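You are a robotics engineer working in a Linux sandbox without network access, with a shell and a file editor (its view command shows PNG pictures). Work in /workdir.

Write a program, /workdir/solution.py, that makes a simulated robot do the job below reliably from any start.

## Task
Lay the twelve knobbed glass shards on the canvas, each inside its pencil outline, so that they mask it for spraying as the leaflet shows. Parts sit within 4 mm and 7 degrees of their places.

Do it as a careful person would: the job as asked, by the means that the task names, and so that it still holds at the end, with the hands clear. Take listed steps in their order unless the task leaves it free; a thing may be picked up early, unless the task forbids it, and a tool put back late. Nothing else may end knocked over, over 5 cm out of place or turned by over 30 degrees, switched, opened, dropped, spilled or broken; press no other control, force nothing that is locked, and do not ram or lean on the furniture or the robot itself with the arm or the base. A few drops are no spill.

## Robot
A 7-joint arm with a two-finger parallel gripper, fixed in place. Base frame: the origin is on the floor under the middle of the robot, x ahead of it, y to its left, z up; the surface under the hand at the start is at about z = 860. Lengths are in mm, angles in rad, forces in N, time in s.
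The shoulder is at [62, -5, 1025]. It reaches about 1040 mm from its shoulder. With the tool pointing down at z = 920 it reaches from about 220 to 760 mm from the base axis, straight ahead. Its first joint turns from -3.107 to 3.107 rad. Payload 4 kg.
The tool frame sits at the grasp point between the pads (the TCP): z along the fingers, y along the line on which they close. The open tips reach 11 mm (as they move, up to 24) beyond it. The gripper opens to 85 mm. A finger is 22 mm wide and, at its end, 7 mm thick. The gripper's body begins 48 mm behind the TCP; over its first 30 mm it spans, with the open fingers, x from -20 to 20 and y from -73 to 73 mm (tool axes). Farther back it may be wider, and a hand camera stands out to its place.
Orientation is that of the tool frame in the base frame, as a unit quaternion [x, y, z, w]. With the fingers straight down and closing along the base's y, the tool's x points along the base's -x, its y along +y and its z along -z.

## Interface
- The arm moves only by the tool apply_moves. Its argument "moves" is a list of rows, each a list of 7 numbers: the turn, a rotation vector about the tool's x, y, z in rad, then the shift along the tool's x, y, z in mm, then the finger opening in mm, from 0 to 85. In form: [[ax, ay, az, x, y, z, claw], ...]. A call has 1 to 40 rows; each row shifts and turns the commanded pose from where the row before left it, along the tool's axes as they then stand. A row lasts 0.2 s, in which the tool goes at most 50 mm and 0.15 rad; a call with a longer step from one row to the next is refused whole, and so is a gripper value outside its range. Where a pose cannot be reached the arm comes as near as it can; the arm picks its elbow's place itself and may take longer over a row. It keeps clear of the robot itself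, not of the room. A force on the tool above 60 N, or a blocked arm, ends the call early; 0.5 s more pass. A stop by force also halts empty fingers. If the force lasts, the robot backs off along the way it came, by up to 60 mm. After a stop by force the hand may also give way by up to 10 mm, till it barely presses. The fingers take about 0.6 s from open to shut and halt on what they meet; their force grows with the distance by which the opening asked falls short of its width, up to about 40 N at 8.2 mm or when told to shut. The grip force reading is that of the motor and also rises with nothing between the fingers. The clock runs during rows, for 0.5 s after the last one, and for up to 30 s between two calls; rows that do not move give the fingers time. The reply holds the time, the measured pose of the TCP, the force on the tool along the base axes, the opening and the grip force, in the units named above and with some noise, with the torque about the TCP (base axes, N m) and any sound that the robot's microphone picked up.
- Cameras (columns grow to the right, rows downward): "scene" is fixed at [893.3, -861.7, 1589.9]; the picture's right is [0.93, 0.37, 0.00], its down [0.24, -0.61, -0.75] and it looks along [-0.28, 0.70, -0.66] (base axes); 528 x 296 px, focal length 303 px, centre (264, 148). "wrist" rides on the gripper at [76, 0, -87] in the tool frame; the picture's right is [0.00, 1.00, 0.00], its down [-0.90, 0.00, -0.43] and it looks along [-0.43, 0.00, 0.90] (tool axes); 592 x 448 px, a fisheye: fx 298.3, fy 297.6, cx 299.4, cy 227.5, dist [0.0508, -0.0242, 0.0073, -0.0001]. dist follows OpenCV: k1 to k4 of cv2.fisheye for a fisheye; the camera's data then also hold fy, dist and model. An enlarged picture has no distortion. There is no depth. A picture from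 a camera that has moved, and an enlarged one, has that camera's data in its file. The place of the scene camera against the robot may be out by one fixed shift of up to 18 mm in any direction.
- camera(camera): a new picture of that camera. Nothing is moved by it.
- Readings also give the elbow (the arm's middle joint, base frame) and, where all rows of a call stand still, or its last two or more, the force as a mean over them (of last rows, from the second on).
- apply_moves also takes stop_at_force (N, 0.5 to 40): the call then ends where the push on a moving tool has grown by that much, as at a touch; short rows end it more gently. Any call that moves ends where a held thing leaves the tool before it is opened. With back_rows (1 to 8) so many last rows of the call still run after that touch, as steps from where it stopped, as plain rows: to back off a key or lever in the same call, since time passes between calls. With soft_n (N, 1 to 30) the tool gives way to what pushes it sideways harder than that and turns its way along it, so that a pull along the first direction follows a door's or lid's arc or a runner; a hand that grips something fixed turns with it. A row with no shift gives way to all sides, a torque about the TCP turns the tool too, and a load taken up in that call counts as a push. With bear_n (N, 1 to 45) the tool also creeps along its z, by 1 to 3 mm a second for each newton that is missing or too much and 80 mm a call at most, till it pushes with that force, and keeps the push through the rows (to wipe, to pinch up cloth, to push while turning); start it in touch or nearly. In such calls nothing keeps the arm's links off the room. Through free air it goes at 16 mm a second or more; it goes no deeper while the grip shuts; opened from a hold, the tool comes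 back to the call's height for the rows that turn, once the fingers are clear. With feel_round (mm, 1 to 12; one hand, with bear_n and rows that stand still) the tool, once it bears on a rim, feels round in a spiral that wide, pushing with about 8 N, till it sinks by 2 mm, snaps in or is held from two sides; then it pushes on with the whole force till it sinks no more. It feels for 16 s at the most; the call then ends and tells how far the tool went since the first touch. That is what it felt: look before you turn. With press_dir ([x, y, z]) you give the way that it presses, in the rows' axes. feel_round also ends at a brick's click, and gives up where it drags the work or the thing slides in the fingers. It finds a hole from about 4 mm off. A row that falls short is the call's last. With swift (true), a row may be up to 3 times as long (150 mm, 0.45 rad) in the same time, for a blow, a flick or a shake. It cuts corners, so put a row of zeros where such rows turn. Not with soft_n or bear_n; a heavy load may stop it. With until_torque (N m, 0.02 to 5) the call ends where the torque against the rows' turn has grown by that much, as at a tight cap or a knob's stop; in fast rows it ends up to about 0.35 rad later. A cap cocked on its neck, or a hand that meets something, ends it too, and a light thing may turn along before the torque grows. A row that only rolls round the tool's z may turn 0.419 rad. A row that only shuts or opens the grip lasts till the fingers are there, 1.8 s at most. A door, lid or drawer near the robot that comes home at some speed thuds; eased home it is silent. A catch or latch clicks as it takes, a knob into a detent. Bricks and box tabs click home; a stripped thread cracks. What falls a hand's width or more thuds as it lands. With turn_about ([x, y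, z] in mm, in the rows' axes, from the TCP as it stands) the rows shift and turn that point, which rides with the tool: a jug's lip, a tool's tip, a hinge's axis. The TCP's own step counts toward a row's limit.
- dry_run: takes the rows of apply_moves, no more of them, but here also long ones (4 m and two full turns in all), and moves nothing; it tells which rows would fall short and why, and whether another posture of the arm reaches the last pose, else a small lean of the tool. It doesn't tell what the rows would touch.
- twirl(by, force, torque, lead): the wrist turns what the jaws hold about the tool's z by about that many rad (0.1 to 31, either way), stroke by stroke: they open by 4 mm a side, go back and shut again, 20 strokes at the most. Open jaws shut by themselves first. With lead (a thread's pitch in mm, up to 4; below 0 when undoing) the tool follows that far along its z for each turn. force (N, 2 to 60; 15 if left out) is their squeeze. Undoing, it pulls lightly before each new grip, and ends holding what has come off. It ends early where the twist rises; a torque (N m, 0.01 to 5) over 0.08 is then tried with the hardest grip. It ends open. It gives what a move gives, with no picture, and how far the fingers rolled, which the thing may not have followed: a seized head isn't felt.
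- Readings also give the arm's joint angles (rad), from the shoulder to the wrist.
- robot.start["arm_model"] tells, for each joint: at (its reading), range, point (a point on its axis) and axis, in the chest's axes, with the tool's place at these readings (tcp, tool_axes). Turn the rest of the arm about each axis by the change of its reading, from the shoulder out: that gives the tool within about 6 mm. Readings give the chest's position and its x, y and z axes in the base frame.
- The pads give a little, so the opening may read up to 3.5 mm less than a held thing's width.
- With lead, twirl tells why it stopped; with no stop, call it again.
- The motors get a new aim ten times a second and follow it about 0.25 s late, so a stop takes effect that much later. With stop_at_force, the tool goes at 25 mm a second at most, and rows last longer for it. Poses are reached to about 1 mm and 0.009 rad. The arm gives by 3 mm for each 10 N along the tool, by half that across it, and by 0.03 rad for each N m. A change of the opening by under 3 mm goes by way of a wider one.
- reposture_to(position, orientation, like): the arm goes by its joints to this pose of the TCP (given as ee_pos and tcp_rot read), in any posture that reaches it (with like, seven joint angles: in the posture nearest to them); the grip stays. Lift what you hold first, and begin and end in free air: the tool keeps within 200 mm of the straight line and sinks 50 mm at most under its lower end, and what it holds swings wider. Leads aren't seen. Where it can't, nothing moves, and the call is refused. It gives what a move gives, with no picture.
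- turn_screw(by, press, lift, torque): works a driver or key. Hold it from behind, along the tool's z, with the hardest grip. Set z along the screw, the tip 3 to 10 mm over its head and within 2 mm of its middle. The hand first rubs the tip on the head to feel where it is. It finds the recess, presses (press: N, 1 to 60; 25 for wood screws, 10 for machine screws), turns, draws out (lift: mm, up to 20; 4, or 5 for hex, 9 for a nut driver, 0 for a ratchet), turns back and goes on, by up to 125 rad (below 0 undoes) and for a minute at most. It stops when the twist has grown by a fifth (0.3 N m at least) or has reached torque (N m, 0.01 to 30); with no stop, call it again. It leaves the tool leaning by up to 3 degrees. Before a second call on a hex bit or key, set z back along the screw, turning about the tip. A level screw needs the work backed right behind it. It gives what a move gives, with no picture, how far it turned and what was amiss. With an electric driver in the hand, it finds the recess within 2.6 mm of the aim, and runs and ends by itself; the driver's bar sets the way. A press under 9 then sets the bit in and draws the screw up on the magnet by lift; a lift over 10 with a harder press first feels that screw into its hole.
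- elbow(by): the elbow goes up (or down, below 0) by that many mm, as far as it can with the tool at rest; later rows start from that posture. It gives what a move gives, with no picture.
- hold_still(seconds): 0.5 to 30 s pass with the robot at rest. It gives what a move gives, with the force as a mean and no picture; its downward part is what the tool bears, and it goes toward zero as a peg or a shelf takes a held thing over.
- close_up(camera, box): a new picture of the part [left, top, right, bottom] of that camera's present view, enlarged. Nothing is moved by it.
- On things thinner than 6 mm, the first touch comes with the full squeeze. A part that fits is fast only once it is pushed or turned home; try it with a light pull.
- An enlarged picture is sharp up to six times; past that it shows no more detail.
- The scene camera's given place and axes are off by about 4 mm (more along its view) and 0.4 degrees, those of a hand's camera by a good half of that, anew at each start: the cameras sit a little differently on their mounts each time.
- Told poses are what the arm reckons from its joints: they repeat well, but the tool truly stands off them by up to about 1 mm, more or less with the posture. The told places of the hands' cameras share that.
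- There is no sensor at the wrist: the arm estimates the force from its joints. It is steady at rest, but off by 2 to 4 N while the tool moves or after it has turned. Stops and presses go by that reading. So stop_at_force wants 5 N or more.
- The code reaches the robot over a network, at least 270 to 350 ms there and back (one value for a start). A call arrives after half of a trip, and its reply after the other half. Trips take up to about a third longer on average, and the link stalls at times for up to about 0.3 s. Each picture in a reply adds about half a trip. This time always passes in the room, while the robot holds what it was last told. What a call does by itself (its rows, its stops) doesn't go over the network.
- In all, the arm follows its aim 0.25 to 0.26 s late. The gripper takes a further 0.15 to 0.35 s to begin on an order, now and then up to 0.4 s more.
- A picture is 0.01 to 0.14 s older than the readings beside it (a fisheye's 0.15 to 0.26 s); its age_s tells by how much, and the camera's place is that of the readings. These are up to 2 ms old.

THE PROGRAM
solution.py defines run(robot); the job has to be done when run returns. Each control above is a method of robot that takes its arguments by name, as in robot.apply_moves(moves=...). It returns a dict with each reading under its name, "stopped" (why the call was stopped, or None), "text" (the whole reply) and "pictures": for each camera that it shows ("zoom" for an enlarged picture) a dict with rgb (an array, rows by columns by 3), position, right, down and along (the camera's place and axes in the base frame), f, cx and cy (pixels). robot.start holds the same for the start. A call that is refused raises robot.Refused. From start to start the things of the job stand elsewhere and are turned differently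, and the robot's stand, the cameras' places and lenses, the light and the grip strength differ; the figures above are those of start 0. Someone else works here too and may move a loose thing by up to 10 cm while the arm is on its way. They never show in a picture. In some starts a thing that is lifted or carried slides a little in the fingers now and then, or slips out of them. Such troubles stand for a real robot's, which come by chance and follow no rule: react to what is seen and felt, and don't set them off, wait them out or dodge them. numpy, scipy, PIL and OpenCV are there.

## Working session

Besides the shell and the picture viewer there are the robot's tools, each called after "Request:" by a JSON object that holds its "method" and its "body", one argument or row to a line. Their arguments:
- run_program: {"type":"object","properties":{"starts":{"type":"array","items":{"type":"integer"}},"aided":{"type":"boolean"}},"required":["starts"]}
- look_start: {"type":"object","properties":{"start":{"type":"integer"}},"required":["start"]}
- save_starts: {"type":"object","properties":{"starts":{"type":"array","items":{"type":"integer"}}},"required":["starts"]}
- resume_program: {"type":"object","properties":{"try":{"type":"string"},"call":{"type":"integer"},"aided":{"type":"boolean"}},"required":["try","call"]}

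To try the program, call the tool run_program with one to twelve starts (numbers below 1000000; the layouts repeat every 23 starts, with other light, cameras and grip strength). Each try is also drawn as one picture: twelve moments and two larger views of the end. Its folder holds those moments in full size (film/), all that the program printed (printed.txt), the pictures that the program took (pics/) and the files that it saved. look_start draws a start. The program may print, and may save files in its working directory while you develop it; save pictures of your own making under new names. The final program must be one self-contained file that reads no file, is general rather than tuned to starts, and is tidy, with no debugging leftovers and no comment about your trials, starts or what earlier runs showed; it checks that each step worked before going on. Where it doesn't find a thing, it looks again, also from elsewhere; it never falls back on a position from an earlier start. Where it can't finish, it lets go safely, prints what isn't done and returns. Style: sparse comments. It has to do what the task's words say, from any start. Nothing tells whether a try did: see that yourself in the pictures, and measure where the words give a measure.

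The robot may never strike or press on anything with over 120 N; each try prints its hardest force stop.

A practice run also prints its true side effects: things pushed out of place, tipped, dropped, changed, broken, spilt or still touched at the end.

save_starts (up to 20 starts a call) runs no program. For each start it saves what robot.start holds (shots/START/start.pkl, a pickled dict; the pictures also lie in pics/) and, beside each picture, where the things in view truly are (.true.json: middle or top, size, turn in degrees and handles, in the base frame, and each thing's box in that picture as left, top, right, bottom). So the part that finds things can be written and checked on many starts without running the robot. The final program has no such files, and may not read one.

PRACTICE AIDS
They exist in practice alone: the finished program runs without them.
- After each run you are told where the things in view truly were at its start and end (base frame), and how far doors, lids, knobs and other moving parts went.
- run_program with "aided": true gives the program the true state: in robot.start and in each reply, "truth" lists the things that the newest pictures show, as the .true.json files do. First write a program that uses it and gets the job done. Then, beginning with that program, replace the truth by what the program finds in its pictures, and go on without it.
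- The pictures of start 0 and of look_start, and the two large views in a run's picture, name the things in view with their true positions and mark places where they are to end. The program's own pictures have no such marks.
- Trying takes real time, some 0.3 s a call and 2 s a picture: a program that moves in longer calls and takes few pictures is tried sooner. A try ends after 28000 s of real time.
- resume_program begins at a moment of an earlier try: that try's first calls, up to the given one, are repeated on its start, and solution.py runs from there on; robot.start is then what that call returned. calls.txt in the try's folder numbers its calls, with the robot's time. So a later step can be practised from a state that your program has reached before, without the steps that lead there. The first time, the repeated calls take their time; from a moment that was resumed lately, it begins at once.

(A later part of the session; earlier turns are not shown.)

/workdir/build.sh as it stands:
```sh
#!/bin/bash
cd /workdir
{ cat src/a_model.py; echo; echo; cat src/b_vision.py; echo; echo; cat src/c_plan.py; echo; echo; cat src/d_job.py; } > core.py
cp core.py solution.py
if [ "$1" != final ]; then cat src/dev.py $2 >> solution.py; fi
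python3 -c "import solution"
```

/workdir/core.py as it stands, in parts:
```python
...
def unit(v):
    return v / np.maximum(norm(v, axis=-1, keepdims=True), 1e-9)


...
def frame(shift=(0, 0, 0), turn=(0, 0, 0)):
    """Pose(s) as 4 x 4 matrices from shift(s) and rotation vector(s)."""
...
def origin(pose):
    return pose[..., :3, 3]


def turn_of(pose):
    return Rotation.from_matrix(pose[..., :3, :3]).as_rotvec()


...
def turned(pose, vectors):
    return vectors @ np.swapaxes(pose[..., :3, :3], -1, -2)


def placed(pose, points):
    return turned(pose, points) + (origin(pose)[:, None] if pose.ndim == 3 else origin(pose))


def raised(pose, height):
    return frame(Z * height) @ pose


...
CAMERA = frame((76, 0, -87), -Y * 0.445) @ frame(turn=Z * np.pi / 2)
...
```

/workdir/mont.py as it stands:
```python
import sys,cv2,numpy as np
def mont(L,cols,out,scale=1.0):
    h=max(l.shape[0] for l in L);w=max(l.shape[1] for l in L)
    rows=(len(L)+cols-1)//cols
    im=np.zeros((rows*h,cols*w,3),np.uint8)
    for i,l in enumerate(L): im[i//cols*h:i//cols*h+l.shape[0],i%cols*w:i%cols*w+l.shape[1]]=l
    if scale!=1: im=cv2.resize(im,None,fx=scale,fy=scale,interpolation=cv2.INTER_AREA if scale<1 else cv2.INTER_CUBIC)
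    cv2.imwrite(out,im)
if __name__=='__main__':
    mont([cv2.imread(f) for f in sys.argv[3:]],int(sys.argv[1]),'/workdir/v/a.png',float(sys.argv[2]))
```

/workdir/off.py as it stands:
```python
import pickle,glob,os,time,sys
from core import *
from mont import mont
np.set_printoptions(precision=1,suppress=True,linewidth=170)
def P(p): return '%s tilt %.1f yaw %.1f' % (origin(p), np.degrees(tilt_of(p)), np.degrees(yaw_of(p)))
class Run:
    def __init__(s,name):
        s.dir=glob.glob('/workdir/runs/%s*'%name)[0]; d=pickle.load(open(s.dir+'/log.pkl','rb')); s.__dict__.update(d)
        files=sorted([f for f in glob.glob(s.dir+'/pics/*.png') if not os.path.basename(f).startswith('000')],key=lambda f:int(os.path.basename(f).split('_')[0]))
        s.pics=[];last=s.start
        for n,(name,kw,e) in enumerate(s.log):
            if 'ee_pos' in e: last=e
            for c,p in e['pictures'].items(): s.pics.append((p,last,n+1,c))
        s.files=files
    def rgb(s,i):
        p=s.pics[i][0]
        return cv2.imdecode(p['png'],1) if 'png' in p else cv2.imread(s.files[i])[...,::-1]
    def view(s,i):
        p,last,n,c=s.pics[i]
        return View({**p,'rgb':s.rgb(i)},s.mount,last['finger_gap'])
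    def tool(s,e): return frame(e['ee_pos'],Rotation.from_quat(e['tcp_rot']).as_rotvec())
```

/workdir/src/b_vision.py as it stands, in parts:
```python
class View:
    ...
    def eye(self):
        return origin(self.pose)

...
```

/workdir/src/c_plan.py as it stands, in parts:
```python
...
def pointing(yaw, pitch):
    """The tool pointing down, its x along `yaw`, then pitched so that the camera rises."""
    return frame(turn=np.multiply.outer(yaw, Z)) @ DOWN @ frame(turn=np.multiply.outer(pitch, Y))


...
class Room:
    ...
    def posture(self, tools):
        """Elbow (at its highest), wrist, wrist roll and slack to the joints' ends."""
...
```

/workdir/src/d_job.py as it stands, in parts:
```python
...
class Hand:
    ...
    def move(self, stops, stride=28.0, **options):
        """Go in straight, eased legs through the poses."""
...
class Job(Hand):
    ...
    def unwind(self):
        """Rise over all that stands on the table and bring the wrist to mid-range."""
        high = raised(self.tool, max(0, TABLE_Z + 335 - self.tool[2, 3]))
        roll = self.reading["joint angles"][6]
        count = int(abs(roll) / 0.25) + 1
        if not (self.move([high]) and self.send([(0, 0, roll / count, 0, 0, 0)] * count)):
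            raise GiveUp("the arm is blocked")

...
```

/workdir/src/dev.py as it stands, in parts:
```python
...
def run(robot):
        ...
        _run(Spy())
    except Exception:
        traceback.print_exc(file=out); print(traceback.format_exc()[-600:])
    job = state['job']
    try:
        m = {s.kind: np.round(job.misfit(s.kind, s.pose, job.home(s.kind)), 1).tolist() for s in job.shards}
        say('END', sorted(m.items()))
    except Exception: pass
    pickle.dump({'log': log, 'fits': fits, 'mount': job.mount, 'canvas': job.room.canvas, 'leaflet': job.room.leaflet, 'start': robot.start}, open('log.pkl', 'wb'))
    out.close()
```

```bash
cd /workdir && cat explib.py && cat truth.py && sed -n 1,60p runs/006_start3/dev.txt | cut -c1-230
```

```text
import numpy as np, pickle
from scipy.spatial.transform import Rotation as Rot
def rv(v): return Rot.from_rotvec(v).as_matrix()
def down(yaw,pitch=0): return rv([0,0,yaw])@np.diag([1.,-1,-1])@rv([0,pitch,0])
CP=np.array([76,0,-87.]); CR=np.array([[0,1,0],[-.9026,0,-.4305],[-.4305,0,.9026]])
class X:
    def __init__(s,robot): s.b=robot; s.r=robot.start; s.log=[]; s.claw=85
    def rec(s,tag,r):
        s.log.append((tag,r))
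        if 'ee_pos' in r: s.r=r; print(tag,{k:r[k] for k in r if k not in('text','truth','pictures','chest position','chest axes','ft_torque')})
        return r
    def pose(s): return np.array(s.r['ee_pos'],float),Rot.from_quat(s.r['tcp_rot']).as_matrix()
    def go(s,p,R,claw=None,**kw):
        if claw is not None: s.claw=claw
        p0,R0=s.pose(); p=np.array(p,float)
        w=Rot.from_matrix(R0.T@R).as_rotvec()
        n=int(max(np.linalg.norm(p-p0)/35,np.linalg.norm(w)/0.13))+1
        rows=[];Rc=R0
        for i in range(n):
            rows.append([*(w/n),*(Rc.T@(p-p0)/n),s.claw]); Rc=Rc@rv(w/n)
        if not kw: rows.append([0]*6+[s.claw])
        return s.rec('go %s'%p.round(1),s.b.apply_moves(moves=[[float(v) for v in r] for r in rows],**kw))
    def zoom(s,tag,c,half):
        p,R=s.pose(); v=CR@(R.T@(np.array(c)-p)-CP); d=np.linalg.norm(v)
        th=np.arctan2(np.hypot(*v[:2]),v[2]); td=th*(1+.0508*th**2-.0242*th**4+.0073*th**6)
        u=np.array([299.4,227.5])+298*td*v[:2]/max(1e-9,np.hypot(*v[:2])); h=298*np.arctan(half/d)
        box=[int(max(0,u[0]-h)),int(max(0,u[1]-h)),int(min(592,u[0]+h)),int(min(448,u[1]+h))]
        try:
            r=s.b.close_up(camera='wrist',box=box); r['box']=box; r['at']=s.r['ee_pos'],s.r['tcp_rot'],s.r['finger_gap']; s.rec(tag,r)
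        except s.b.Refused as e: print('refused',tag,box,e)
    def cam(s,tag):
        r=s.b.camera(camera='wrist'); r['at']=s.r['ee_pos'],s.r['tcp_rot'],s.r['finger_gap']; s.rec(tag,r)
    def save(s): pickle.dump(s.log,open('log.pkl','wb'))
import json
def things(i):
    T={}
    for c in ['scene','wrist']:
        for t in json.load(open(f'shots/{i}/pics/000_{c}.true.json'))['things']:
            T[(t['name'],tuple(t.get('centre',t.get('top',[]))))]=t
    return list(T.values())
[0] > do
[1]    apply_moves 2 t 1.1 [306.4, 218.3, 1205.5] F [-0.2, 0.1, -0.3] gap 85.2  j [0.72, 0.05, -0.0, 1.29, 0.0, 1.79, 2.42]  
[2]    apply_moves 10 t 4.4 [306.2, 218.4, 1205.5] F [1.8, 2.0, -5.8] gap 85.2  j [0.76, 0.06, 0.04, 1.29, -0.0, 1.8, -0.0]  
[3]    apply_moves 13 t 7.8 [480.5, -41.0, 1194.1] F [0.6, 4.1, -3.9] gap 85.2  j [0.34, 0.12, 0.54, 1.29, -0.09, 1.55, 0.09]  
[4] find_leaflet pics [0] [ 432.3 -128.7  860. ] tilt 0.0 yaw 0.0 0.4s
[4] find_frame pics [0] [ 567.6 -127.8  894. ] tilt 0.0 yaw 0.0 1.0s
[5]    apply_moves 8 t 12.1 [482.8, -106.6, 1023.6] F [1.4, 5.3, -3.0] gap 85.2 arm 154 dz -0 j [0.29, 0.01, 0.55, 2.06, -0.02, 0.57, 0.02]  
[6] match_lines pics [1] [ 567.1 -129.3  895. ] tilt 0.0 yaw 0.0 0.7s
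[7]    apply_moves 8 t 15.7 [568.6, -127.6, 1049.7] F [0.4, 2.5, -4.3] gap 85.2 arm 68 dz -8 j [0.0, 0.63, 0.53, 1.02, -0.28, 1.66, 0.2]  
[8] match_lines pics [2] [ 568.1 -129.8  893. ] tilt 0.0 yaw 0.0 0.4s
[9]    apply_moves 18 t 21.1 [568.3, -127.1, 1049.8] F [2.2, 2.3, -3.5] gap 85.2 arm 89 dz -0 j [-0.09, 0.54, 0.2, 1.13, -0.0, 1.49, 1.51]  
[10] match_lines pics [3] [ 564.1 -126.3  892. ] tilt 0.0 yaw 0.0 0.3s
[11]    apply_moves 9 t 24.5 [541.1, -210.8, 1023.8] F [0.3, 3.5, -5.1] gap 85.2 arm 91 dz 0 j [-0.66, 0.64, 0.04, 1.14, -0.49, 1.56, 2.01]  
[12] match_lines pics [4] [ 564.1 -126.8  895. ] tilt 0.0 yaw 0.0 0.3s
[13]    apply_moves 40 t 34.1 [580.7, -51.6, 1022.9] F [1.6, 1.0, -2.9] gap 85.2 arm 65 dz -34 j [0.6, 0.73, 0.94, 1.2, -0.13, 1.44, -1.36]  
[14]    apply_moves 5 t 35.9 [582.5, -41.8, 1022.5] F [1.8, 2.1, -1.4] gap 85.2 arm 60 dz -41 j [0.65, 0.78, 1.0, 1.18, -0.13, 1.47, -1.54]  
[15] match_lines pics [5] [ 564.6 -132.3  895. ] tilt 0.0 yaw 0.0 0.5s
[16]    apply_moves 9 t 39.4 [567.3, -128.1, 1051.0] F [-0.5, 0.3, -3.7] gap 85.2 arm 73 dz -20 j [0.12, 0.61, 0.83, 1.15, -0.52, 1.59, -1.12]  
[17] match_lines pics [6] [ 564.6 -133.3  893. ] tilt 0.0 yaw 0.0 0.3s
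[17] fit_canvas pics [1, 2, 3, 4, 5, 6] [ 564.1 -129.7  892.4] tilt 0.1 yaw -0.0 s=1.00 mount [0.3 2.2 1.6] [-2.8  2.5  0.8] 0.2s
[17] fit_canvas pics [1, 2, 3, 4, 5, 6] [ 564.1 -129.7  892.4] tilt 0.1 yaw -0.0 s=1.00 mount [0.3 2.2 1.6] [-2.8  2.5  0.8] 0.2s
[17] > survey 0
[18]    apply_moves 14 t 44.2 [401.0, -424.6, 1143.0] F [0.6, 3.4, -3.7] gap 85.2 arm 97 dz -17 j [-0.36, 0.52, 0.89, 1.02, -0.31, 1.56, -0.42]  
[21]    apply_moves 9 t 47.7 [601.3, -372.0, 1134.3] F [1.3, 3.2, -3.4] gap 85.2 arm 47 dz -14 j [-0.26, 0.75, 0.78, 0.63, -0.34, 1.59, -0.53]  
[24]    apply_moves 12 t 51.8 [653.6, -90.2, 1142.7] F [0.3, 1.8, -3.5] gap 85.2 arm 52 dz -13 j [0.17, 0.71, 0.75, 0.62, -0.32, 1.77, -0.8]  
[27]    apply_moves 12 t 55.9 [619.2, 195.8, 1141.2] F [3.2, 1.5, -4.6] gap 85.2 arm 63 dz -11 j [0.63, 0.75, 0.72, 0.52, -0.29, 1.87, -1.13]  
[30]    apply_moves 8 t 59.2 [508.6, 346.7, 1141.6] F [1.6, 2.2, -5.0] gap 85.2 arm 116 dz -11 j [1.02, 0.66, 0.71, 0.72, -0.22, 1.78, -1.14]  
[33]    apply_moves 8 t 62.5 [363.2, 225.3, 1141.9] F [0.4, 3.9, -4.7] gap 85.2 arm 154 dz -0 j [1.4, 0.07, 0.65, 1.52, 0.16, 1.47, -1.1]  
[35] find_cans pics [0, 8, 10, 12, 14, 16, 18] [[647.6450008692218, 374.29687143721935, 858.3655018720356]] 3.9s
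[35] identify pics [7] [(10, 0.86, '[ 486.  -520.7  867.3] tilt 0.6 yaw 36.4'), (4, 0.3, '')] 0.1s
[35] identify pics [7] [(8, 0.9, '[ 575.9 -513.6  865.9] tilt 0.5 yaw -31.7'), (0, 0.37, '')] 0.1s
[35] identify pics [7] [(11, 0.9, '[ 546.7 -392.1  865.9] tilt 0.6 yaw -56.1'), (6, 0.4, '')] 0.1s
[35] identify pics [7] [(4, 0.77, '[ 474.5 -336.5  866. ] tilt 0.4 yaw -51.7'), (5, 0.53, '')] 0.1s
[35] identify pics [9] [(7, 0.86, '[ 648.1 -470.4  868.1] tilt 0.6 yaw 44.6'), (9, 0.43, '')] 0.1s
[35] identify pics [9] [(6, 0.89, '[ 643.8 -352.7  868.1] tilt 0.9 yaw -44.9'), (8, 0.43, '')] 0.1s
[35] identify pics [11] [(2, 0.84, '[ 720.2 -203.2  868.6] tilt 0.8 yaw 100.0'), (4, 0.68, '')] 0.1s
[35] identify pics [11] [(9, 0.69, '[674.7  88.1 867.1] tilt 1.4 yaw -166.9'), (2, 0.62, '')] 0.1s
[35] identify pics [13] [(1, 0.89, '[567.2  91.6 865.8] tilt 0.7 yaw -22.2'), (8, 0.42, '')] 0.1s
[35] identify pics [13] [(3, 0.73, '[687.7 265.5 866.2] tilt 8.4 yaw -79.6'), (0, 0.3, '')] 0.1s
[35] identify pics [13] [(0, 0.82, '[488.2 157.  866.8] tilt 1.8 yaw 77.6'), (8, 0.37, '')] 0.1s
[35] identify pics [13] [(5, 0.66, '[576.5 261.2 864.4] tilt 1.4 yaw 82.4'), (4, 0.59, '')] 0.1s
[35] > lay 0
[35] > examine kind 0 [488.2 157.  866.8] tilt 1.8 yaw 77.6
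[36]    apply_moves 9 t 71.3 [439.2, 168.8, 965.0] F [2.0, 1.6, -2.7] gap 30.4 arm 154 dz -5 j [1.12, 0.27, 0.74, 1.91, -0.06, 0.85, -0.62]  
[38]    apply_moves 6 t 73.8 [476.1, 160.7, 978.1] F [0.9, 2.3, -4.2] gap 30.4 arm 107 dz -11 j [0.69, 0.53, 0.63, 1.47, -0.36, 1.42, -0.26]  
[39] identify pics [19, 20] [(0, 0.78, '[489.9 156.7 869.7] tilt 0.8 yaw 77.4'), (8, 0.29, '')] 0.3s
[39] > plan kind 0 [489.9 156.7 869.7] tilt 0.8 yaw 77.4
[39] plan -> pitch 0.00 goal [ 504.7 -209.4  896.5] tilt 0.1 yaw -0.0
[39] > pick kind 0 [489.9 156.7 869.7] tilt 0.8 yaw 77.4
[40]    apply_moves 13 t 78.1 [489.1, 156.6, 925.8] F [1.6, 2.7, -3.8] gap 30.4 arm 114 dz -5 j [0.65, 0.48, 0.44, 1.68, -0.22, 1.02, 0.51]  
[41] fit_shard pics [21] kind 0 [490.  156.4 869.9] tilt 1.7 yaw 77.4 s=0.82 moved 0.4 0.0s
[42]    apply_moves 8 t 81.0 [489.9, 155.9, 896.5] F [-0.4, -0.9, 2.4] gap 30.4 arm 107 dz -5 j [0.61, 0.51, 0.41, 1.74, -0.28, 0.93, 0.57]  
[43]    apply_moves 2 t 82.8 [490.0, 156.0, 896.7] F [-0.5, -0.5, 2.8] gap 16.4 arm 107 dz -5 j [0.61, 0.51, 0.41, 1.74, -0.28, 0.93, 0.57]  
[44]    apply_moves 4 t 84.5 [489.6, 155.5, 931.1] F [-0.6, -0.7, -2.0] gap 16.4 arm 116 dz -4 j [0.62, 0.46, 0.42, 1.69, -0.24, 1.02, 0.54]  
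[44] > put
[45]    apply_moves 15 t 88.3 [505.0, -209.5, 956.0] F [-0.2, -0.9, -0.8] gap 16.4 arm 76 dz -21 j [0.05, 0.59, 0.81, 1.51, -0.43, 1.23, 0.12]  
[46] fit_shard pics [22] kind 0 [ 504.6 -210.4  930.5] tilt 0.7 yaw -0.2 s=0.83 moved 1.6 0.0s
[47]    apply_moves 5 t 90.6 [504.7, -208.4, 929.4] F [-0.6, -0.1, 1.5] gap 16.4 arm 71 dz -24 j [0.06, 0.61, 0.81, 1.57, -0.48, 1.14, 0.15]  
[48] fit_shard pics [23] kind 0 [ 504.6 -209.4  902.7] tilt 0.6 yaw -0.2 s=0.86 moved 1.2 0.0s
[49]    apply_moves 6 t 93.0 [505.2, -208.0, 923.7] F [1.3, -0.5, 0.7] gap 16.4 arm 68 dz -24 j [0.06, 0.63, 0.81, 1.57, -0.48, 1.14, 0.15]  
```

```bash
cd /workdir && python3 -c "
import pickle,numpy as np
s=pickle.load(open('shots/3/start.pkl','rb'))
print({k:v for k,v in s.items() if k not in('pictures','text')})
print(s['text'][:1500])
for c,p in s['pictures'].items(): print(c,{k:v for k,v in p.items() if k!='rgb'})
"; ls runs/006_start3; head -20 runs/006_start3/calls.txt | cut -c1-200
```

```text
{'stopped': None, 'time': 0.0, 'ee_pos': [306.3, 218.4, 1205.5], 'tcp_rot': [-0.001, 1.0, 0.0, 0.0], 'force': [0.0, 0.0, 0.0], 'ft_torque': [0.0, 0.0, 0.0], 'finger_gap': 85.2, 'grip_force': 0.1, 'joint angles': [0.716, 0.054, -0.005, 1.293, 0.0, 1.794, 2.423], 'elbow': [80.9, 11.0, 1445.1], 'chest position': [0.1, 0.1, 1024.7], 'chest axes': [[1.0, 0.0004, 0.0], [-0.0004, 1.0, 0.0], [0.0, 0.0, 1.0]], 'arm_model': {'at': [0.71524, 0.05393, -0.00541, 1.29294, 0.00035, 1.79455, 2.42199], 'range': [[-3.05433, 3.05433], [-2.19911, 2.19911], [-3.05433, 3.05433], [0.03491, 2.53073], [-3.05433, 3.05433], [-2.04204, 2.04204], [-3.05433, 3.05433]], 'point': [[60.0, 0.0, -128.4], [63.5, -4.1, 0.0], [76.3, -1.4, 210.1], [80.6, 10.8, 420.2], [229.1, 149.7, 466.5], [306.6, 217.9, 490.0], [306.5, 218.1,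 322.5]], 'axis': [[0.0, 0.0, 1.0], [-0.6557, 0.755, 0.0], [-0.0407, -0.0353, -0.9986], [-0.6599, 0.7514, 0.0003], [-0.7327, -0.6433, -0.2222], [-0.6598, 0.7515, -0.0001], [-0.0003, -0.0002, 1.0]], 'slides': [False, False, False, False, False, False, False], 'tcp': [306.6, 218.1, 180.5], 'tool_axes': [[-1.0, -0.0009, -0.0003], [-0.0009, 1.0, 0.0002], [0.0003, 0.0002, -1.0]]}}
time: 0.0
ee_pos: [306.3, 218.4, 1205.5]
tcp_rot: [-0.001, 1.0, 0.0, 0.0]
force: [0.0, 0.0, 0.0]
ft_torque: [0.0, 0.0, 0.0]
finger_gap: 85.2
grip_force: 0.1
joint angles: [0.716, 0.054, -0.005, 1.293, 0.0, 1.794, 2.423]
elbow: [80.9, 11.0, 1445.1]
chest position: [0.1, 0.1, 1024.7]
chest axes: [[1.0, 0.0004, 0.0], [-0.0004, 1.0, 0.0], [0.0, 0.0, 1.0]]
scene {'position': array([1340.8,  702.4, 1725.1]), 'right': array([-0.6994,  0.7147,  0.    ]), 'down': array([ 0.4094,  0.4006, -0.8197]), 'along': array([-0.5859, -0.5733, -0.5728]), 'f': 406.6, 'cx': 264.0, 'cy': 148.0, 'age_s': 0.13}
wrist {'position': array([ 229.8,  217.9, 1292.6]), 'right': array([-1.4e-03,  1.0e+00, -5.0e-04]), 'down': array([0.9027, 0.0015, 0.4304]), 'along': array([ 4.304e-01,  1.000e-04, -9.027e-01]), 'f': 298.3, 'cx': 299.4, 'cy': 227.5, 'fy': 297.6, 'dist': array([ 0.0508, -0.0242,  0.0073, -0.0001]), 'model': 'fisheye', 'age_s': 0.16}
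calls.txt
dev.txt
film
film.png
log.pkl
pics
printed.txt
solution.py
1 1.1 s apply_moves
2 4.4 s apply_moves
3 7.8 s apply_moves
4 8.1 s camera
5 12.1 s apply_moves
6 12.3 s close_up
7 15.7 s apply_moves
8 16.1 s close_up
9 21.1 s apply_moves
10 21.4 s close_up
11 24.5 s apply_moves
12 24.8 s close_up
13 34.1 s apply_moves
14 35.9 s apply_moves
15 36.2 s close_up
16 39.4 s apply_moves
17 39.7 s close_up
18 44.2 s apply_moves
19 44.5 s close_up
20 44.9 s camera
```

```bash
cd /workdir && cat > t3.py <<'E'
from off import *
R=Run(sys.argv[1])
A=[];b=[];rot=[];J=[]
for p,last,n,c in R.pics:
    T=R.tool(last); A.append(np.hstack([T[:3,:3],np.eye(3)])); b.append(p['position']-origin(T))
    ax=np.column_stack([p[k] for k in('right','down','along')]); rot.append(Rotation.from_matrix((T@CAMERA)[:3,:3].T@ax).as_rotvec()); J.append(last['joint angles'])
A=np.array(A);b=np.array(b);rot=np.array(rot)
x=np.linalg.lstsq(A.reshape(-1,6),b.ravel(),rcond=None)[0]
np.set_printoptions(precision=2)
r=b-A@x
print(x,r.std(0),abs(r).max(0)); print(rot.mean(0)*1000,rot.std(0)*1000)
for i in range(0,60,2): print(i,np.array(R.pics[i][1]['ee_pos']),r[i],rot[i]*1000, R.pics[i][0].get('age_s'))
E
python3 t3.py 006
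```

```text
[ 75.65   0.02 -86.59  -1.01  -0.04   0.7 ] [0.21 0.23 0.25] [0.82 0.8  1.31]
[0.19 0.67 0.16] [1.03 0.96 1.  ]
0 [ 480.5  -41.  1194.1] [-0.52  0.08  0.38] [ 1.34  0.02 -0.37] 0.157
2 [ 568.6 -127.6 1049.7] [-0.02 -0.08  0.37] [1.97 0.16 0.3 ] 0.171
4 [ 541.1 -210.8 1023.8] [ 0.15  0.05 -0.38] [-0.89 -0.92 -0.39] 0.158
6 [ 567.3 -128.1 1051. ] [-0.    0.27  0.13] [ 2.72 -0.14  0.09] 0.189
8 [ 401.  -424.6 1143. ] [0.15 0.07 0.05] [-0.14  0.57 -1.32] 0.164
10 [ 601.3 -372.  1134.3] [-0.6  -0.41 -0.21] [ 0.67 -1.11 -0.72] 0.186
12 [ 653.6  -90.2 1142.7] [ 0.15 -0.12  0.07] [0.33 0.28 1.77] 0.174
14 [ 619.2  195.8 1141.2] [ 0.03 -0.16  0.11] [0.95 0.55 1.35] 0.173
16 [ 508.6  346.7 1141.6] [ 0.23 -0.29 -0.11] [0.28 0.28 1.74] 0.189
18 [ 363.2  225.3 1141.9] [ 0.1 -0.1  0. ] [0.92 1.64 0.17] 0.184
20 [476.1 160.7 978.1] [-0.38  0.2   0.21] [ 1.5  -0.33  0.51] 0.16
22 [ 505.  -209.5  956. ] [-0.24  0.24 -0.09] [ 1.21  0.81 -0.27] 0.175
24 [ 505.2 -208.   923.7] [ 0.05 -0.27 -0.3 ] [ 0.3  -0.32 -0.35] 0.167
26 [529.6 125.  962.3] [-0.16 -0.35 -0.04] [-0.96 -0.51  0.03] 0.157
28 [568.4  93.2 925.8] [-0.15 -0.01 -0.26] [0.33 0.97 0.79] 0.165
30 [ 502.3 -127.9  929.3] [ 0.28 -0.27 -0.07] [-0.76  0.06  0.26] 0.187
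32 [ 503.  -128.2  922. ] [-0.27  0.11  0.19] [-0.19  1.52  0.31] 0.168
34 [ 670.1 -202.9  967.4] [-0.07  0.23 -0.04] [-0.49  1.71 -0.86] 0.162
36 [ 717.8 -205.7  923.6] [ 0.22  0.2  -0.48] [-0.55  1.28  0.21] 0.186
38 [ 536.7 -162.   931.6] [-0.15  0.04  0.02] [ 1.69 -0.89  0.27] 0.165
40 [ 520.1 -120.4  996.2] [ 0.13 -0.34 -0.16] [0.27 0.1  1.42] 0.172
42 [609.7 257.9 939.5] [-0.24 -0.47 -0.09] [-0.86  0.34 -1.96] 0.166
44 [516.8 -53.2 957.9] [-0.05  0.1  -0.05] [-1.34  0.62  0.37] 0.187
46 [517.6 -53.9 925.9] [-0.05 -0.07  0.02] [-1.52 -0.78 -0.27] 0.172
48 [ 453.6 -381.5  964.5] [-0.06  0.17  0.08] [-1.31  0.81 -0.67] 0.184
50 [ 473.1 -339.2  926.2] [ 0.12 -0.09  0.25] [ 0.45 -0.16 -0.16] 0.178
52 [ 567.5 -175.5  929.6] [ 0.19  0.13 -0.34] [-0.87  1.83 -0.44] 0.187
54 [ 566.4 -174.9  922.9] [ 0.1  -0.15 -0.14] [0.4  1.25 0.78] 0.165
56 [ 516.8 -173.4  997.2] [-0.11  0.14  0.03] [0.69 0.99 0.32] 0.189
58 [ 567.2 -175.3  955. ] [ 0.06 -0.09  0.28] [1.13 0.97 1.43] 0.172
```

```bash
cd /workdir && cat > ik.py <<'E'
from off import *
R=Run('006')
m=R.start['arm_model']; at=np.array(m['at']); pts=np.array(m['point'])+R.start['chest position']; axs=unit(np.array(m['axis']))
T0=np.eye(4); T0[:3,:3]=np.array(m['tool_axes']).T; T0[:3,3]=np.add(m['tcp'],R.start['chest position'])
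def fk(q):
    T=np.eye(4); P_=[];A=[]
    for p,a,d in zip(pts,axs,q-at):
        P_.append(placed(T,p));A.append(turned(T,a))
        T=T@frame(p,a*d)@frame(-p)
    T=T@T0;P_=np.array(P_);A=np.array(A)
    return T,np.hstack([np.cross(A,origin(T)-P_),A]).T,P_
def sim(q,rows,W=np.ones(7)):
    T=fk(q)[0]
    for r in rows:
        T=T@frame(r[3:6],r[:3])
        for _ in range(3):
            C,J,_=fk(q); e=np.r_[origin(T)-origin(C),turn_of(T@inv(C))]
            q=q+W*(np.linalg.pinv(J*W)@e)
    return q
if __name__=='__main__':
    np.set_printoptions(precision=2)
    last=R.start;k=0
    for n,(name,kw,e) in enumerate(R.log[:365]):
        if name=='apply_moves':
            q0=np.array(last['joint angles']);q1=np.array(e['joint angles'])
            if abs(q1-q0).max()>0.4:
                q=sim(q0,np.array(kw['moves']))
                print(n+1,len(kw['moves']),q0[[1,2,4,5,6]],'->',q1[[1,2,4,5,6]],'j3 pred %.2f err %.2f'%(q[2],q1[2]-q[2]),'fk err',origin(fk(q1)[0])-e['ee_pos'])
        if 'ee_pos' in e: last=e
E
python3 ik.py
```

```text
2 10 [ 0.05 -0.01  0.    1.79  2.42] -> [ 0.06  0.04 -0.    1.8  -0.  ] j3 pred 0.08 err -0.04 fk err [ 0.21  0.07 -0.71]
3 13 [ 0.06  0.04 -0.    1.8  -0.  ] -> [ 0.12  0.54 -0.09  1.55  0.09] j3 pred 0.47 err 0.07 fk err [-0.48  0.46  0.42]
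5 8 [ 0.12  0.54 -0.09  1.55  0.09] -> [ 0.01  0.55 -0.02  0.57  0.02] j3 pred 0.58 err -0.03 fk err [ 0.41 -0.2  -0.01]
7 8 [ 0.01  0.55 -0.02  0.57  0.02] -> [ 0.63  0.53 -0.28  1.66  0.2 ] j3 pred 0.56 err -0.03 fk err [-0.54 -0.39 -0.22]
9 18 [ 0.63  0.53 -0.28  1.66  0.2 ] -> [ 0.54  0.2  -0.    1.49  1.51] j3 pred 0.23 err -0.03 fk err [-0.51 -0.55 -0.66]
11 9 [ 0.54  0.2  -0.    1.49  1.51] -> [ 0.64  0.04 -0.49  1.56  2.01] j3 pred 0.06 err -0.01 fk err [-0.04  0.19 -0.35]
13 40 [ 0.64  0.04 -0.49  1.56  2.01] -> [ 0.73  0.94 -0.13  1.45 -1.36] j3 pred 0.93 err 0.01 fk err [-0.21  0.08 -0.22]
16 9 [ 0.78  1.   -0.13  1.47 -1.54] -> [ 0.61  0.83 -0.52  1.59 -1.12] j3 pred 0.81 err 0.02 fk err [ 0.08 -0.34 -0.15]
18 14 [ 0.61  0.83 -0.52  1.59 -1.12] -> [ 0.52  0.89 -0.31  1.56 -0.42] j3 pred 0.90 err -0.00 fk err [-0.17 -0.39  0.56]
24 12 [ 0.75  0.78 -0.34  1.59 -0.53] -> [ 0.71  0.75 -0.33  1.77 -0.8 ] j3 pred 0.74 err 0.00 fk err [0.11 1.09 0.44]
27 12 [ 0.71  0.75 -0.33  1.77 -0.8 ] -> [ 0.75  0.72 -0.29  1.87 -1.13] j3 pred 0.72 err -0.00 fk err [-0.06  0.23 -0.51]
33 8 [ 0.66  0.71 -0.22  1.77 -1.14] -> [ 0.07  0.65  0.15  1.47 -1.1 ] j3 pred 0.70 err -0.05 fk err [-0.25 -0.21 -0.06]
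36 9 [ 0.07  0.65  0.15  1.47 -1.1 ] -> [ 0.27  0.74 -0.07  0.85 -0.62] j3 pred 0.72 err 0.03 fk err [-0.19  0.2  -0.17]
38 6 [ 0.27  0.74 -0.07  0.85 -0.62] -> [ 0.53  0.63 -0.36  1.42 -0.26] j3 pred 0.64 err -0.02 fk err [-0.3   0.48 -0.32]
40 13 [ 0.53  0.63 -0.36  1.42 -0.26] -> [ 0.48  0.44 -0.23  1.02  0.51] j3 pred 0.43 err 0.01 fk err [ 0.12 -0.27 -0.01]
45 15 [ 0.46  0.42 -0.24  1.02  0.54] -> [ 0.59  0.81 -0.43  1.23  0.12] j3 pred 0.82 err -0.01 fk err [-0.44  0.42 -0.6 ]
55 13 [ 0.32  0.96 -0.26  0.95 -0.08] -> [ 0.53  0.91 -0.28  1.02 -0.75] j3 pred 0.90 err 0.01 fk err [-0.33  0.24 -0.4 ]
57 9 [ 0.53  0.91 -0.28  1.02 -0.75] -> [ 0.67  0.67 -0.45  1.52 -0.26] j3 pred 0.67 err -0.01 fk err [-0.17  0.66 -0.39]
64 10 [ 0.62  0.66 -0.38  1.15 -0.08] -> [ 0.48  0.59 -0.29  1.14  0.72] j3 pred 0.61 err -0.01 fk err [0.37 0.16 0.06]
77 10 [ 0.19  0.66 -0.27  0.93  0.62] -> [ 0.74  0.57 -0.52  1.2   0.66] j3 pred 0.59 err -0.01 fk err [ 0.09 -0.42  0.36]
79 5 [ 0.74  0.57 -0.52  1.2   0.66] -> [ 0.52  0.36 -0.98  0.55  1.26] j3 pred 0.29 err 0.08 fk err [-0.01  0.45 -0.59]
81 8 [ 0.52  0.36 -0.98  0.55  1.26] -> [ 0.88  0.47 -0.61  1.19  1.02] j3 pred 0.48 err -0.01 fk err [ 0.74  0.62 -0.26]
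86 23 [ 0.85  0.45 -0.62  1.18  1.03] -> [ 0.71  1.23 -0.5   1.06 -0.68] j3 pred 1.20 err 0.03 fk err [ 0.45  0.8  -0.26]
96 17 [ 0.58  1.24 -0.44  1.15 -0.6 ] -> [ 0.73  0.62 -0.46  1.15  0.29] j3 pred 0.64 err -0.02 fk err [ 0.49 -0.71  0.1 ]
98 9 [ 0.73  0.62 -0.46  1.15  0.29] -> [ 0.59  0.79 -0.52  0.36  0.02] j3 pred 0.79 err 0.00 fk err [-0.02  0.03  0.02]
100 16 [ 0.59  0.79 -0.52  0.36  0.02] -> [ 0.83  0.53 -0.61  1.09  0.52] j3 pred 0.54 err -0.01 fk err [ 0.56 -0.78 -0.36]
105 25 [ 0.79  0.55 -0.63  1.07  0.52] -> [ 0.61  0.23 -0.43  1.46  2.44] j3 pred 0.22 err 0.01 fk err [-0.21  0.29 -0.07]
113 12 [ 0.61  0.21 -0.42  1.45  2.43] -> [ 0.35  0.45 -0.41  1.2   1.72] j3 pred 0.45 err 0.00 fk err [ 0.02 -0.06 -0.55]
115 12 [ 0.35  0.45 -0.41  1.2   1.72] -> [ 0.72  0.49 -0.5   1.49  2.25] j3 pred 0.49 err -0.00 fk err [ 0.27  0.8  -0.8 ]
117 12 [ 0.72  0.49 -0.5   1.49  2.25] -> [ 0.7   0.79 -0.31  1.4   1.45] j3 pred 0.77 err 0.01 fk err [ 0.59  0.93 -0.08]
119 18 [ 0.7   0.79 -0.31  1.4   1.45] -> [ 0.8   1.03 -0.7   1.35  0.31] j3 pred 1.04 err -0.01 fk err [ 0.06  0.31 -0.51]
124 10 [ 0.79  1.05 -0.69  1.33  0.31] -> [ 0.71  0.85 -0.52  1.33  0.72] j3 pred 0.86 err -0.01 fk err [ 0.03 -0.    0.01]
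318 17 [ 0.42  0.97 -0.46  1.03  0.42] -> [ 0.61  0.93 -0.44  1.04 -0.32] j3 pred 0.91 err 0.03 fk err [ 0.53 -0.71  0.21]
320 9 [ 0.61  0.93 -0.44  1.04 -0.32] -> [ 0.86  0.69 -0.51  1.7  -0.02] j3 pred 0.71 err -0.01 fk err [-0.21  0.23  0.37]
327 17 [ 0.79  0.76 -0.52  1.31 -0.07] -> [ 0.7   1.13 -0.65  1.34 -0.63] j3 pred 1.13 err 0.00 fk err [-0.1  -0.1   0.07]
337 11 [ 0.58  1.28 -0.45  1.15 -0.57] -> [ 0.88  1.01 -0.64  1.31 -0.3 ] j3 pred 1.03 err -0.02 fk err [ 0.53  0.64 -0.49]
339 9 [ 0.88  1.01 -0.64  1.31 -0.3 ] -> [ 0.64  0.94 -0.72  0.42  0.19] j3 pred 0.93 err 0.01 fk err [-0.25  0.84 -1.16]
341 7 [ 0.64  0.94 -0.72  0.42  0.19] -> [ 0.96  0.73 -0.58  1.36  0.02] j3 pred 0.84 err -0.11 fk err [-0.14 -0.29 -0.78]
346 9 [ 0.93  0.73 -0.56  1.3   0.02] -> [ 0.62  0.55 -0.43  1.13  0.74] j3 pred 0.55 err 0.00 fk err [ 0.62 -0.42 -0.15]
359 11 [ 0.44  0.6  -0.41  1.05  0.68] -> [ 0.98  0.51 -0.58  1.48  0.85] j3 pred 0.53 err -0.02 fk err [0.24 0.2  0.24]
361 9 [ 0.98  0.51 -0.58  1.48  0.85] -> [ 0.65  0.39 -0.92  0.64  1.13] j3 pred 0.37 err 0.02 fk err [ 0.25  0.01 -0.16]
363 17 [ 0.65  0.39 -0.92  0.64  1.13] -> [ 1.01  1.07 -0.67  0.83 -0.31] j3 pred 1.13 err -0.06 fk err [0.5  0.4  0.28]
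```

```bash
cd /workdir && grep -n "inspect" -A3 runs/006_start3/dev.txt | cut -c1-150 | head -8; ls runs/006_start3/pics | grep png | tail -3; cat mont.py; python3 - <<'E'
from off import *
R=Run('006')
n=len(R.pics)
mont([R.files[2],R.files[n-2],R.files[n-1],R.files[22],R.files[24],R.files[25]],3,'v/a.png',0.8)
E
```

```text
866:[658] > inspect
867-[659]    apply_moves 4 t 982.0 [516.7, -182.1, 1051.2] F [0.2, -0.4, -0.9] gap 85.2 arm 123 dz -8 j [0.11, 0.34, 0.77, 1.53, -0.38, 1.18, 0.67]  
868-[660] fit_shard pics [238] kind 11 [ 622.4 -174.1  896.9] tilt 1.0 yaw 0.1 s=0.66 moved 0.4 0.0s
869-[660] fit_shard pics [238] kind 4 [ 569.  -174.8  899.3] tilt 0.3 yaw -1.8 s=0.68 moved 3.4 0.0s
--
1081:[800] > inspect
1082-[801]    apply_moves 5 t 1173.8 [519.9, -168.8, 1051.3] F [0.4, 3.0, -3.0] gap 85.2 arm 118 dz -15 j [0.33, 0.38, 0.99, 1.55, -0.39, 1.18, 0.36] 
1083-[802] fit_shard pics [289] kind 11 [ 622.1 -174.1  896.7] tilt 0.9 yaw 0.1 s=0.64 moved 0.4 0.0s
939_zoom.png
941_zoom.png
943_zoom.png
import sys,cv2,numpy as np
def mont(L,cols,out,scale=1.0):
    h=max(l.shape[0] for l in L);w=max(l.shape[1] for l in L)
    rows=(len(L)+cols-1)//cols
    im=np.zeros((rows*h,cols*w,3),np.uint8)
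    for i,l in enumerate(L): im[i//cols*h:i//cols*h+l.shape[0],i%cols*w:i%cols*w+l.shape[1]]=l
    if scale!=1: im=cv2.resize(im,None,fx=scale,fy=scale,interpolation=cv2.INTER_AREA if scale<1 else cv2.INTER_CUBIC)
    cv2.imwrite(out,im)
if __name__=='__main__':
    mont([cv2.imread(f) for f in sys.argv[3:]],int(sys.argv[1]),'/workdir/v/a.png',float(sys.argv[2]))Traceback (most recent call last):
  File "<stdin>", line 4, in <module>
  File "/workdir/mont.py", line 3, in mont
    h=max(l.shape[0] for l in L);w=max(l.shape[1] for l in L)
  File "/workdir/mont.py", line 3, in <genexpr>
    h=max(l.shape[0] for l in L);w=max(l.shape[1] for l in L)
          ^^^^^^^
AttributeError: 'str' object has no attribute 'shape'
```

View /workdir/v/a.png

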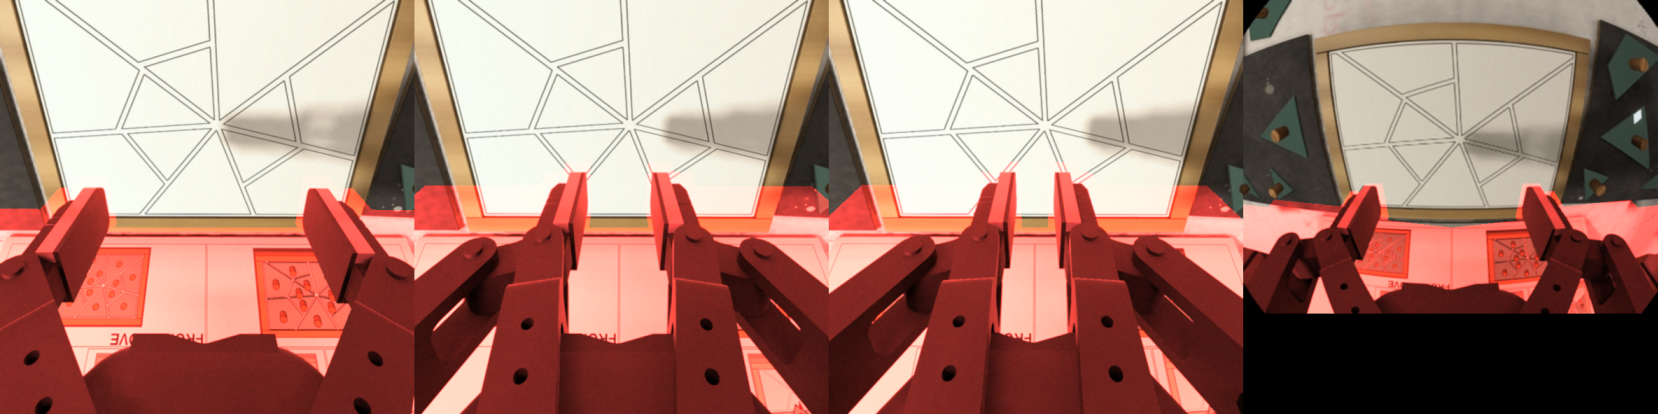

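```bash
cd /workdir && sed -i 's/^def mont(L,cols,out,scale=1.0):/&\n    L=[cv2.imread(l) if isinstance(l,str) else l for l in L]/' mont.py && python3 - <<'E'
from off import *
R=Run('006')
n=len(R.pics)
mont([R.files[2],R.files[n-2],R.files[n-1],R.files[22],R.files[24],R.files[56]],3,'v/a.png',0.8)
E
```

```text
(no output)
```

View /workdir/v/a.png

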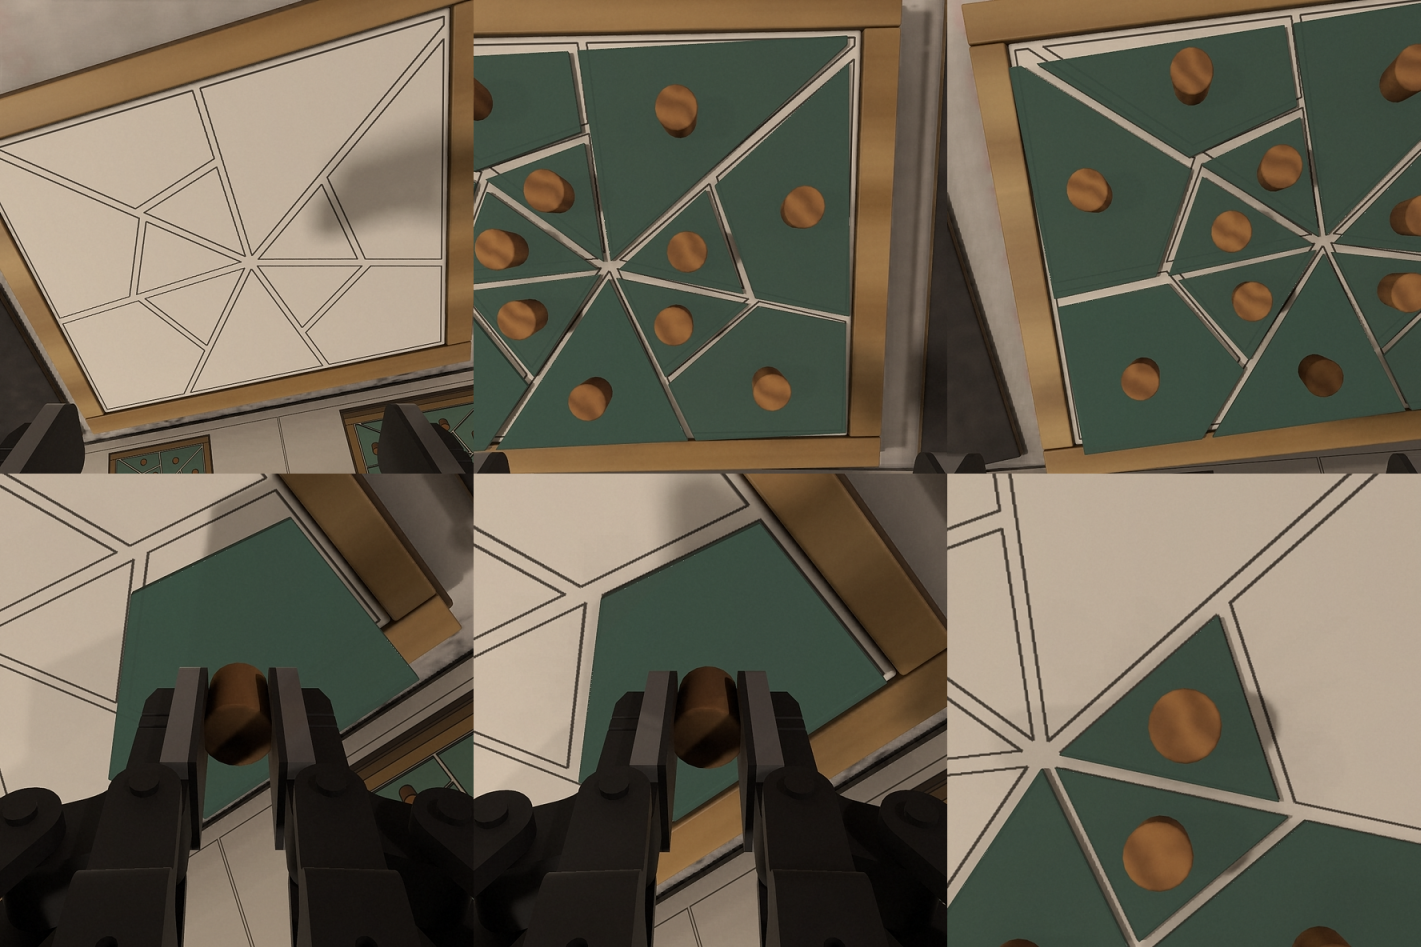

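```bash
cd /workdir && cat > x1.py <<'E'
def hook(say):
    def do(self):
        self.unwind(); room=self.room
        def show(tag):
            r=self.reading; print(tag,r['time'],r['ee_pos'],r['tcp_rot'],np.round(r['joint angles'],2).tolist(),'dz %.1f'%(r['elbow'][2]-room.posture(self.tool[None])[0][0,2]),[(k,str(r[k])[:100]) for k in r if 'reach' in k],r['stopped'])
        def go(p,yaw,pitch): self.move([frame(p)@pointing(np.array(yaw),np.array(pitch))]); show('go')
        def el(by): self.reading=self.robot.elbow(by=by); show('elbow %s'%by)
        go((520,0,1190),0,0.1); go((560,-130,1080),-1.5,0.2)
        el(200); el(200)
        go((600,-300,1080),-2.5,0.2)
        el(float(room.posture(self.tool[None])[0][0,2]-self.reading['elbow'][2])); el(3)
        go((600,-300,1080),0.5,0.2); el(100)
        go((600,-300,1080),-0.2,0.2); el(100)
        q=list(self.reading['joint angles']); q[0]-=q[2]*0.7; q[2]=0
        self.reading=self.robot.reposture_to(position=self.reading['ee_pos'],orientation=self.reading['tcp_rot'],like=q); show('rep')
        self.move([raised(self.tool,30)]); show('up')
    Job.do=do
    Job.missing=lambda s:[]
E
./build.sh dev x1.py; sed -i "s/^    pickle.dump({'log'/    job and pickle.dump({'log'/" src/dev.py; ./build.sh dev x1.py
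```

```text
(no output)
```

Request:
{"method": "run_program", "body": {
  "starts": [3],
  "aided": true
}}

```text
start 3: the program ran to its end; ended at 36 s after 15 calls; force stops 0; side effects: none; picture: runs/007_start3/film.png
truly, at the start (base frame, mm): knobbed shard middle [524.0, -389.0, 878.0], turned 34.0 degrees; knobbed shard middle [576.0, -523.0, 878.0], turned 58.0 degrees; knobbed shard middle [653.0, -352.0, 878.0], turned 45.0 degrees; knobbed shard middle [476.0, -515.0, 878.0], turned 127.0 degrees; knobbed shard middle [656.0, -469.0, 878.0], turned 135.0 degrees; knobbed shard middle [480.0, -338.0, 878.0], turned 38.0 degrees; knobbed shard middle [684.0, 262.0, 878.0], turned 11.0 degrees; knobbed shard middle [487.0, 162.0, 878.0], turned 167.0 degrees; knobbed shard middle [584.0, 92.0, 878.0], turned 68.0 degrees; knobbed shard middle [579.0, 253.0, 878.0], turned 173.0 degrees; knobbed shard middle [726.0, -206.0, 872.0], turned -170.0 degrees; knobbed shard middle [681.0, 80.0, 878.0], turned -76.0 degrees; shard board middle [560.0, 175.0, 863.0], turned 90.0 degrees; spray nozzle middle [653.0, 378.0, 1008.0], slid to -0.0 (shut 0.0, open 3.0); shard mask leaflet middle [330.0, -130.0, 993.0], turned 90.0 degrees; spray can cap middle [480.0, 585.0, 1034.0], turned 75.0 degrees
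truly, at the end (base frame, mm): knobbed shard middle [524.0, -389.0, 878.0], turned 34.0 degrees; knobbed shard middle [576.0, -523.0, 878.0], turned 58.0 degrees; knobbed shard middle [653.0, -352.0, 878.0], turned 45.0 degrees; knobbed shard middle [476.0, -515.0, 878.0], turned 127.0 degrees; knobbed shard middle [656.0, -469.0, 878.0], turned 135.0 degrees; knobbed shard middle [480.0, -338.0, 878.0], turned 38.0 degrees; knobbed shard middle [684.0, 262.0, 878.0], turned 11.0 degrees; knobbed shard middle [487.0, 162.0, 878.0], turned 167.0 degrees; knobbed shard middle [584.0, 92.0, 878.0], turned 68.0 degrees; knobbed shard middle [579.0, 253.0, 878.0], turned 173.0 degrees; knobbed shard middle [726.0, -206.0, 872.0], turned -170.0 degrees; knobbed shard middle [681.0, 80.0, 878.0], turned -76.0 degrees; shard board middle [560.0, -435.0, 863.0], turned 90.0 degrees; penciled canvas middle [565.0, -130.0, 877.0], turned 90.0 degrees; shard mask leaflet middle [330.0, -130.0, 993.0], turned 90.0 degrees; tack hammer middle [485.0, -662.0, 870.0], turned 86.0 degrees
truly, parts that move: spray nozzle slides from 0 (shut) to 3 (open) mm: -0 at the start, -0 to -0 on the way, -0 at the end
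go 7.6 [521.8, 0.8, 1189.4] [0.999, 0.004, 0.052, 0.0] [0.3, 0.31, 0.48, 1.06, -0.16, 1.7, 0.13] dz -2.1 [] None
go 11.6 [559.1, -129.3, 1079.9] [0.729, -0.678, 0.07, 0.065] [0.32, 0.53, 0.84, 1.19, -0.22, 1.48, -1.06] dz -17.3 [] None
elbow 200 13.7 [559.1, -129.3, 1080.4] [0.729, -0.678, 0.07, 0.065] [0.03, 0.46, 0.3, 1.18, 0.05, 1.46, -1.27] dz -1.2 [('out of reach, approached as far as the arm can', 'row 1')] None
elbow 200 14.8 [559.1, -129.2, 1080.1] [0.729, -0.678, 0.07, 0.065] [0.03, 0.46, 0.3, 1.18, 0.05, 1.46, -1.26] dz -1.2 [('out of reach, approached as far as the arm can', 'row 1')] None
go 17.7 [597.1, -295.8, 1080.0] [-0.323, 0.941, -0.035, -0.093] [-0.39, 0.98, 0.24, 0.18, -0.01, 2.06, -1.95] dz -1.5 [('out of reach, approached as far as the arm can', 'row 10 (row 10: joint 6 at its end (1 is at the shoulder); short by 5.0 mm and 0.017 rad)')] None
elbow 1.5215945649565583 18.8 [597.0, -295.6, 1079.8] [-0.324, 0.941, -0.035, -0.094] [-0.39, 0.98, 0.24, 0.18, -0.01, 2.06, -1.95] dz -1.2 [] None
elbow 3 19.9 [597.1, -295.6, 1079.8] [-0.324, 0.941, -0.035, -0.094] [-0.39, 0.98, 0.24, 0.18, -0.01, 2.06, -1.95] dz -0.8 [] None
go 27.8 [600.2, -299.6, 1080.3] [0.964, 0.245, 0.097, -0.021] [-0.71, 0.73, -0.33, 0.73, 0.06, 1.59, 0.98] dz -4.8 [] None
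elbow 100 29.4 [600.2, -299.6, 1080.5] [0.965, 0.245, 0.097, -0.021] [-0.64, 0.71, -0.12, 0.73, -0.09, 1.59, 1.04] dz -0.5 [('out of reach, approached as far as the arm can', 'row 1')] None
go 32.2 [600.1, -299.9, 1079.6] [0.99, -0.1, 0.101, 0.008] [-0.52, 0.62, 0.04, 0.9, -0.1, 1.44, 0.36] dz 0.2 [] None
elbow 100 33.3 [600.2, -300.0, 1079.6] [0.99, -0.099, 0.101, 0.007] [-0.52, 0.62, 0.04, 0.9, -0.1, 1.44, 0.36] dz 0.5 [('out of reach, approached as far as the arm can', 'row 1')] None
rep 34.5 [600.2, -300.0, 1079.6] [0.99, -0.099, 0.101, 0.007] [-0.52, 0.62, 0.04, 0.9, -0.1, 1.44, 0.36] dz 0.5 [] None
up 35.9 [599.8, -300.0, 1109.8] [0.99, -0.099, 0.101, 0.008] [-0.53, 0.63, 0.05, 0.78, -0.1, 1.54, 0.36] dz -0.4 [] None
All twelve shards lie inside their outlines.
```

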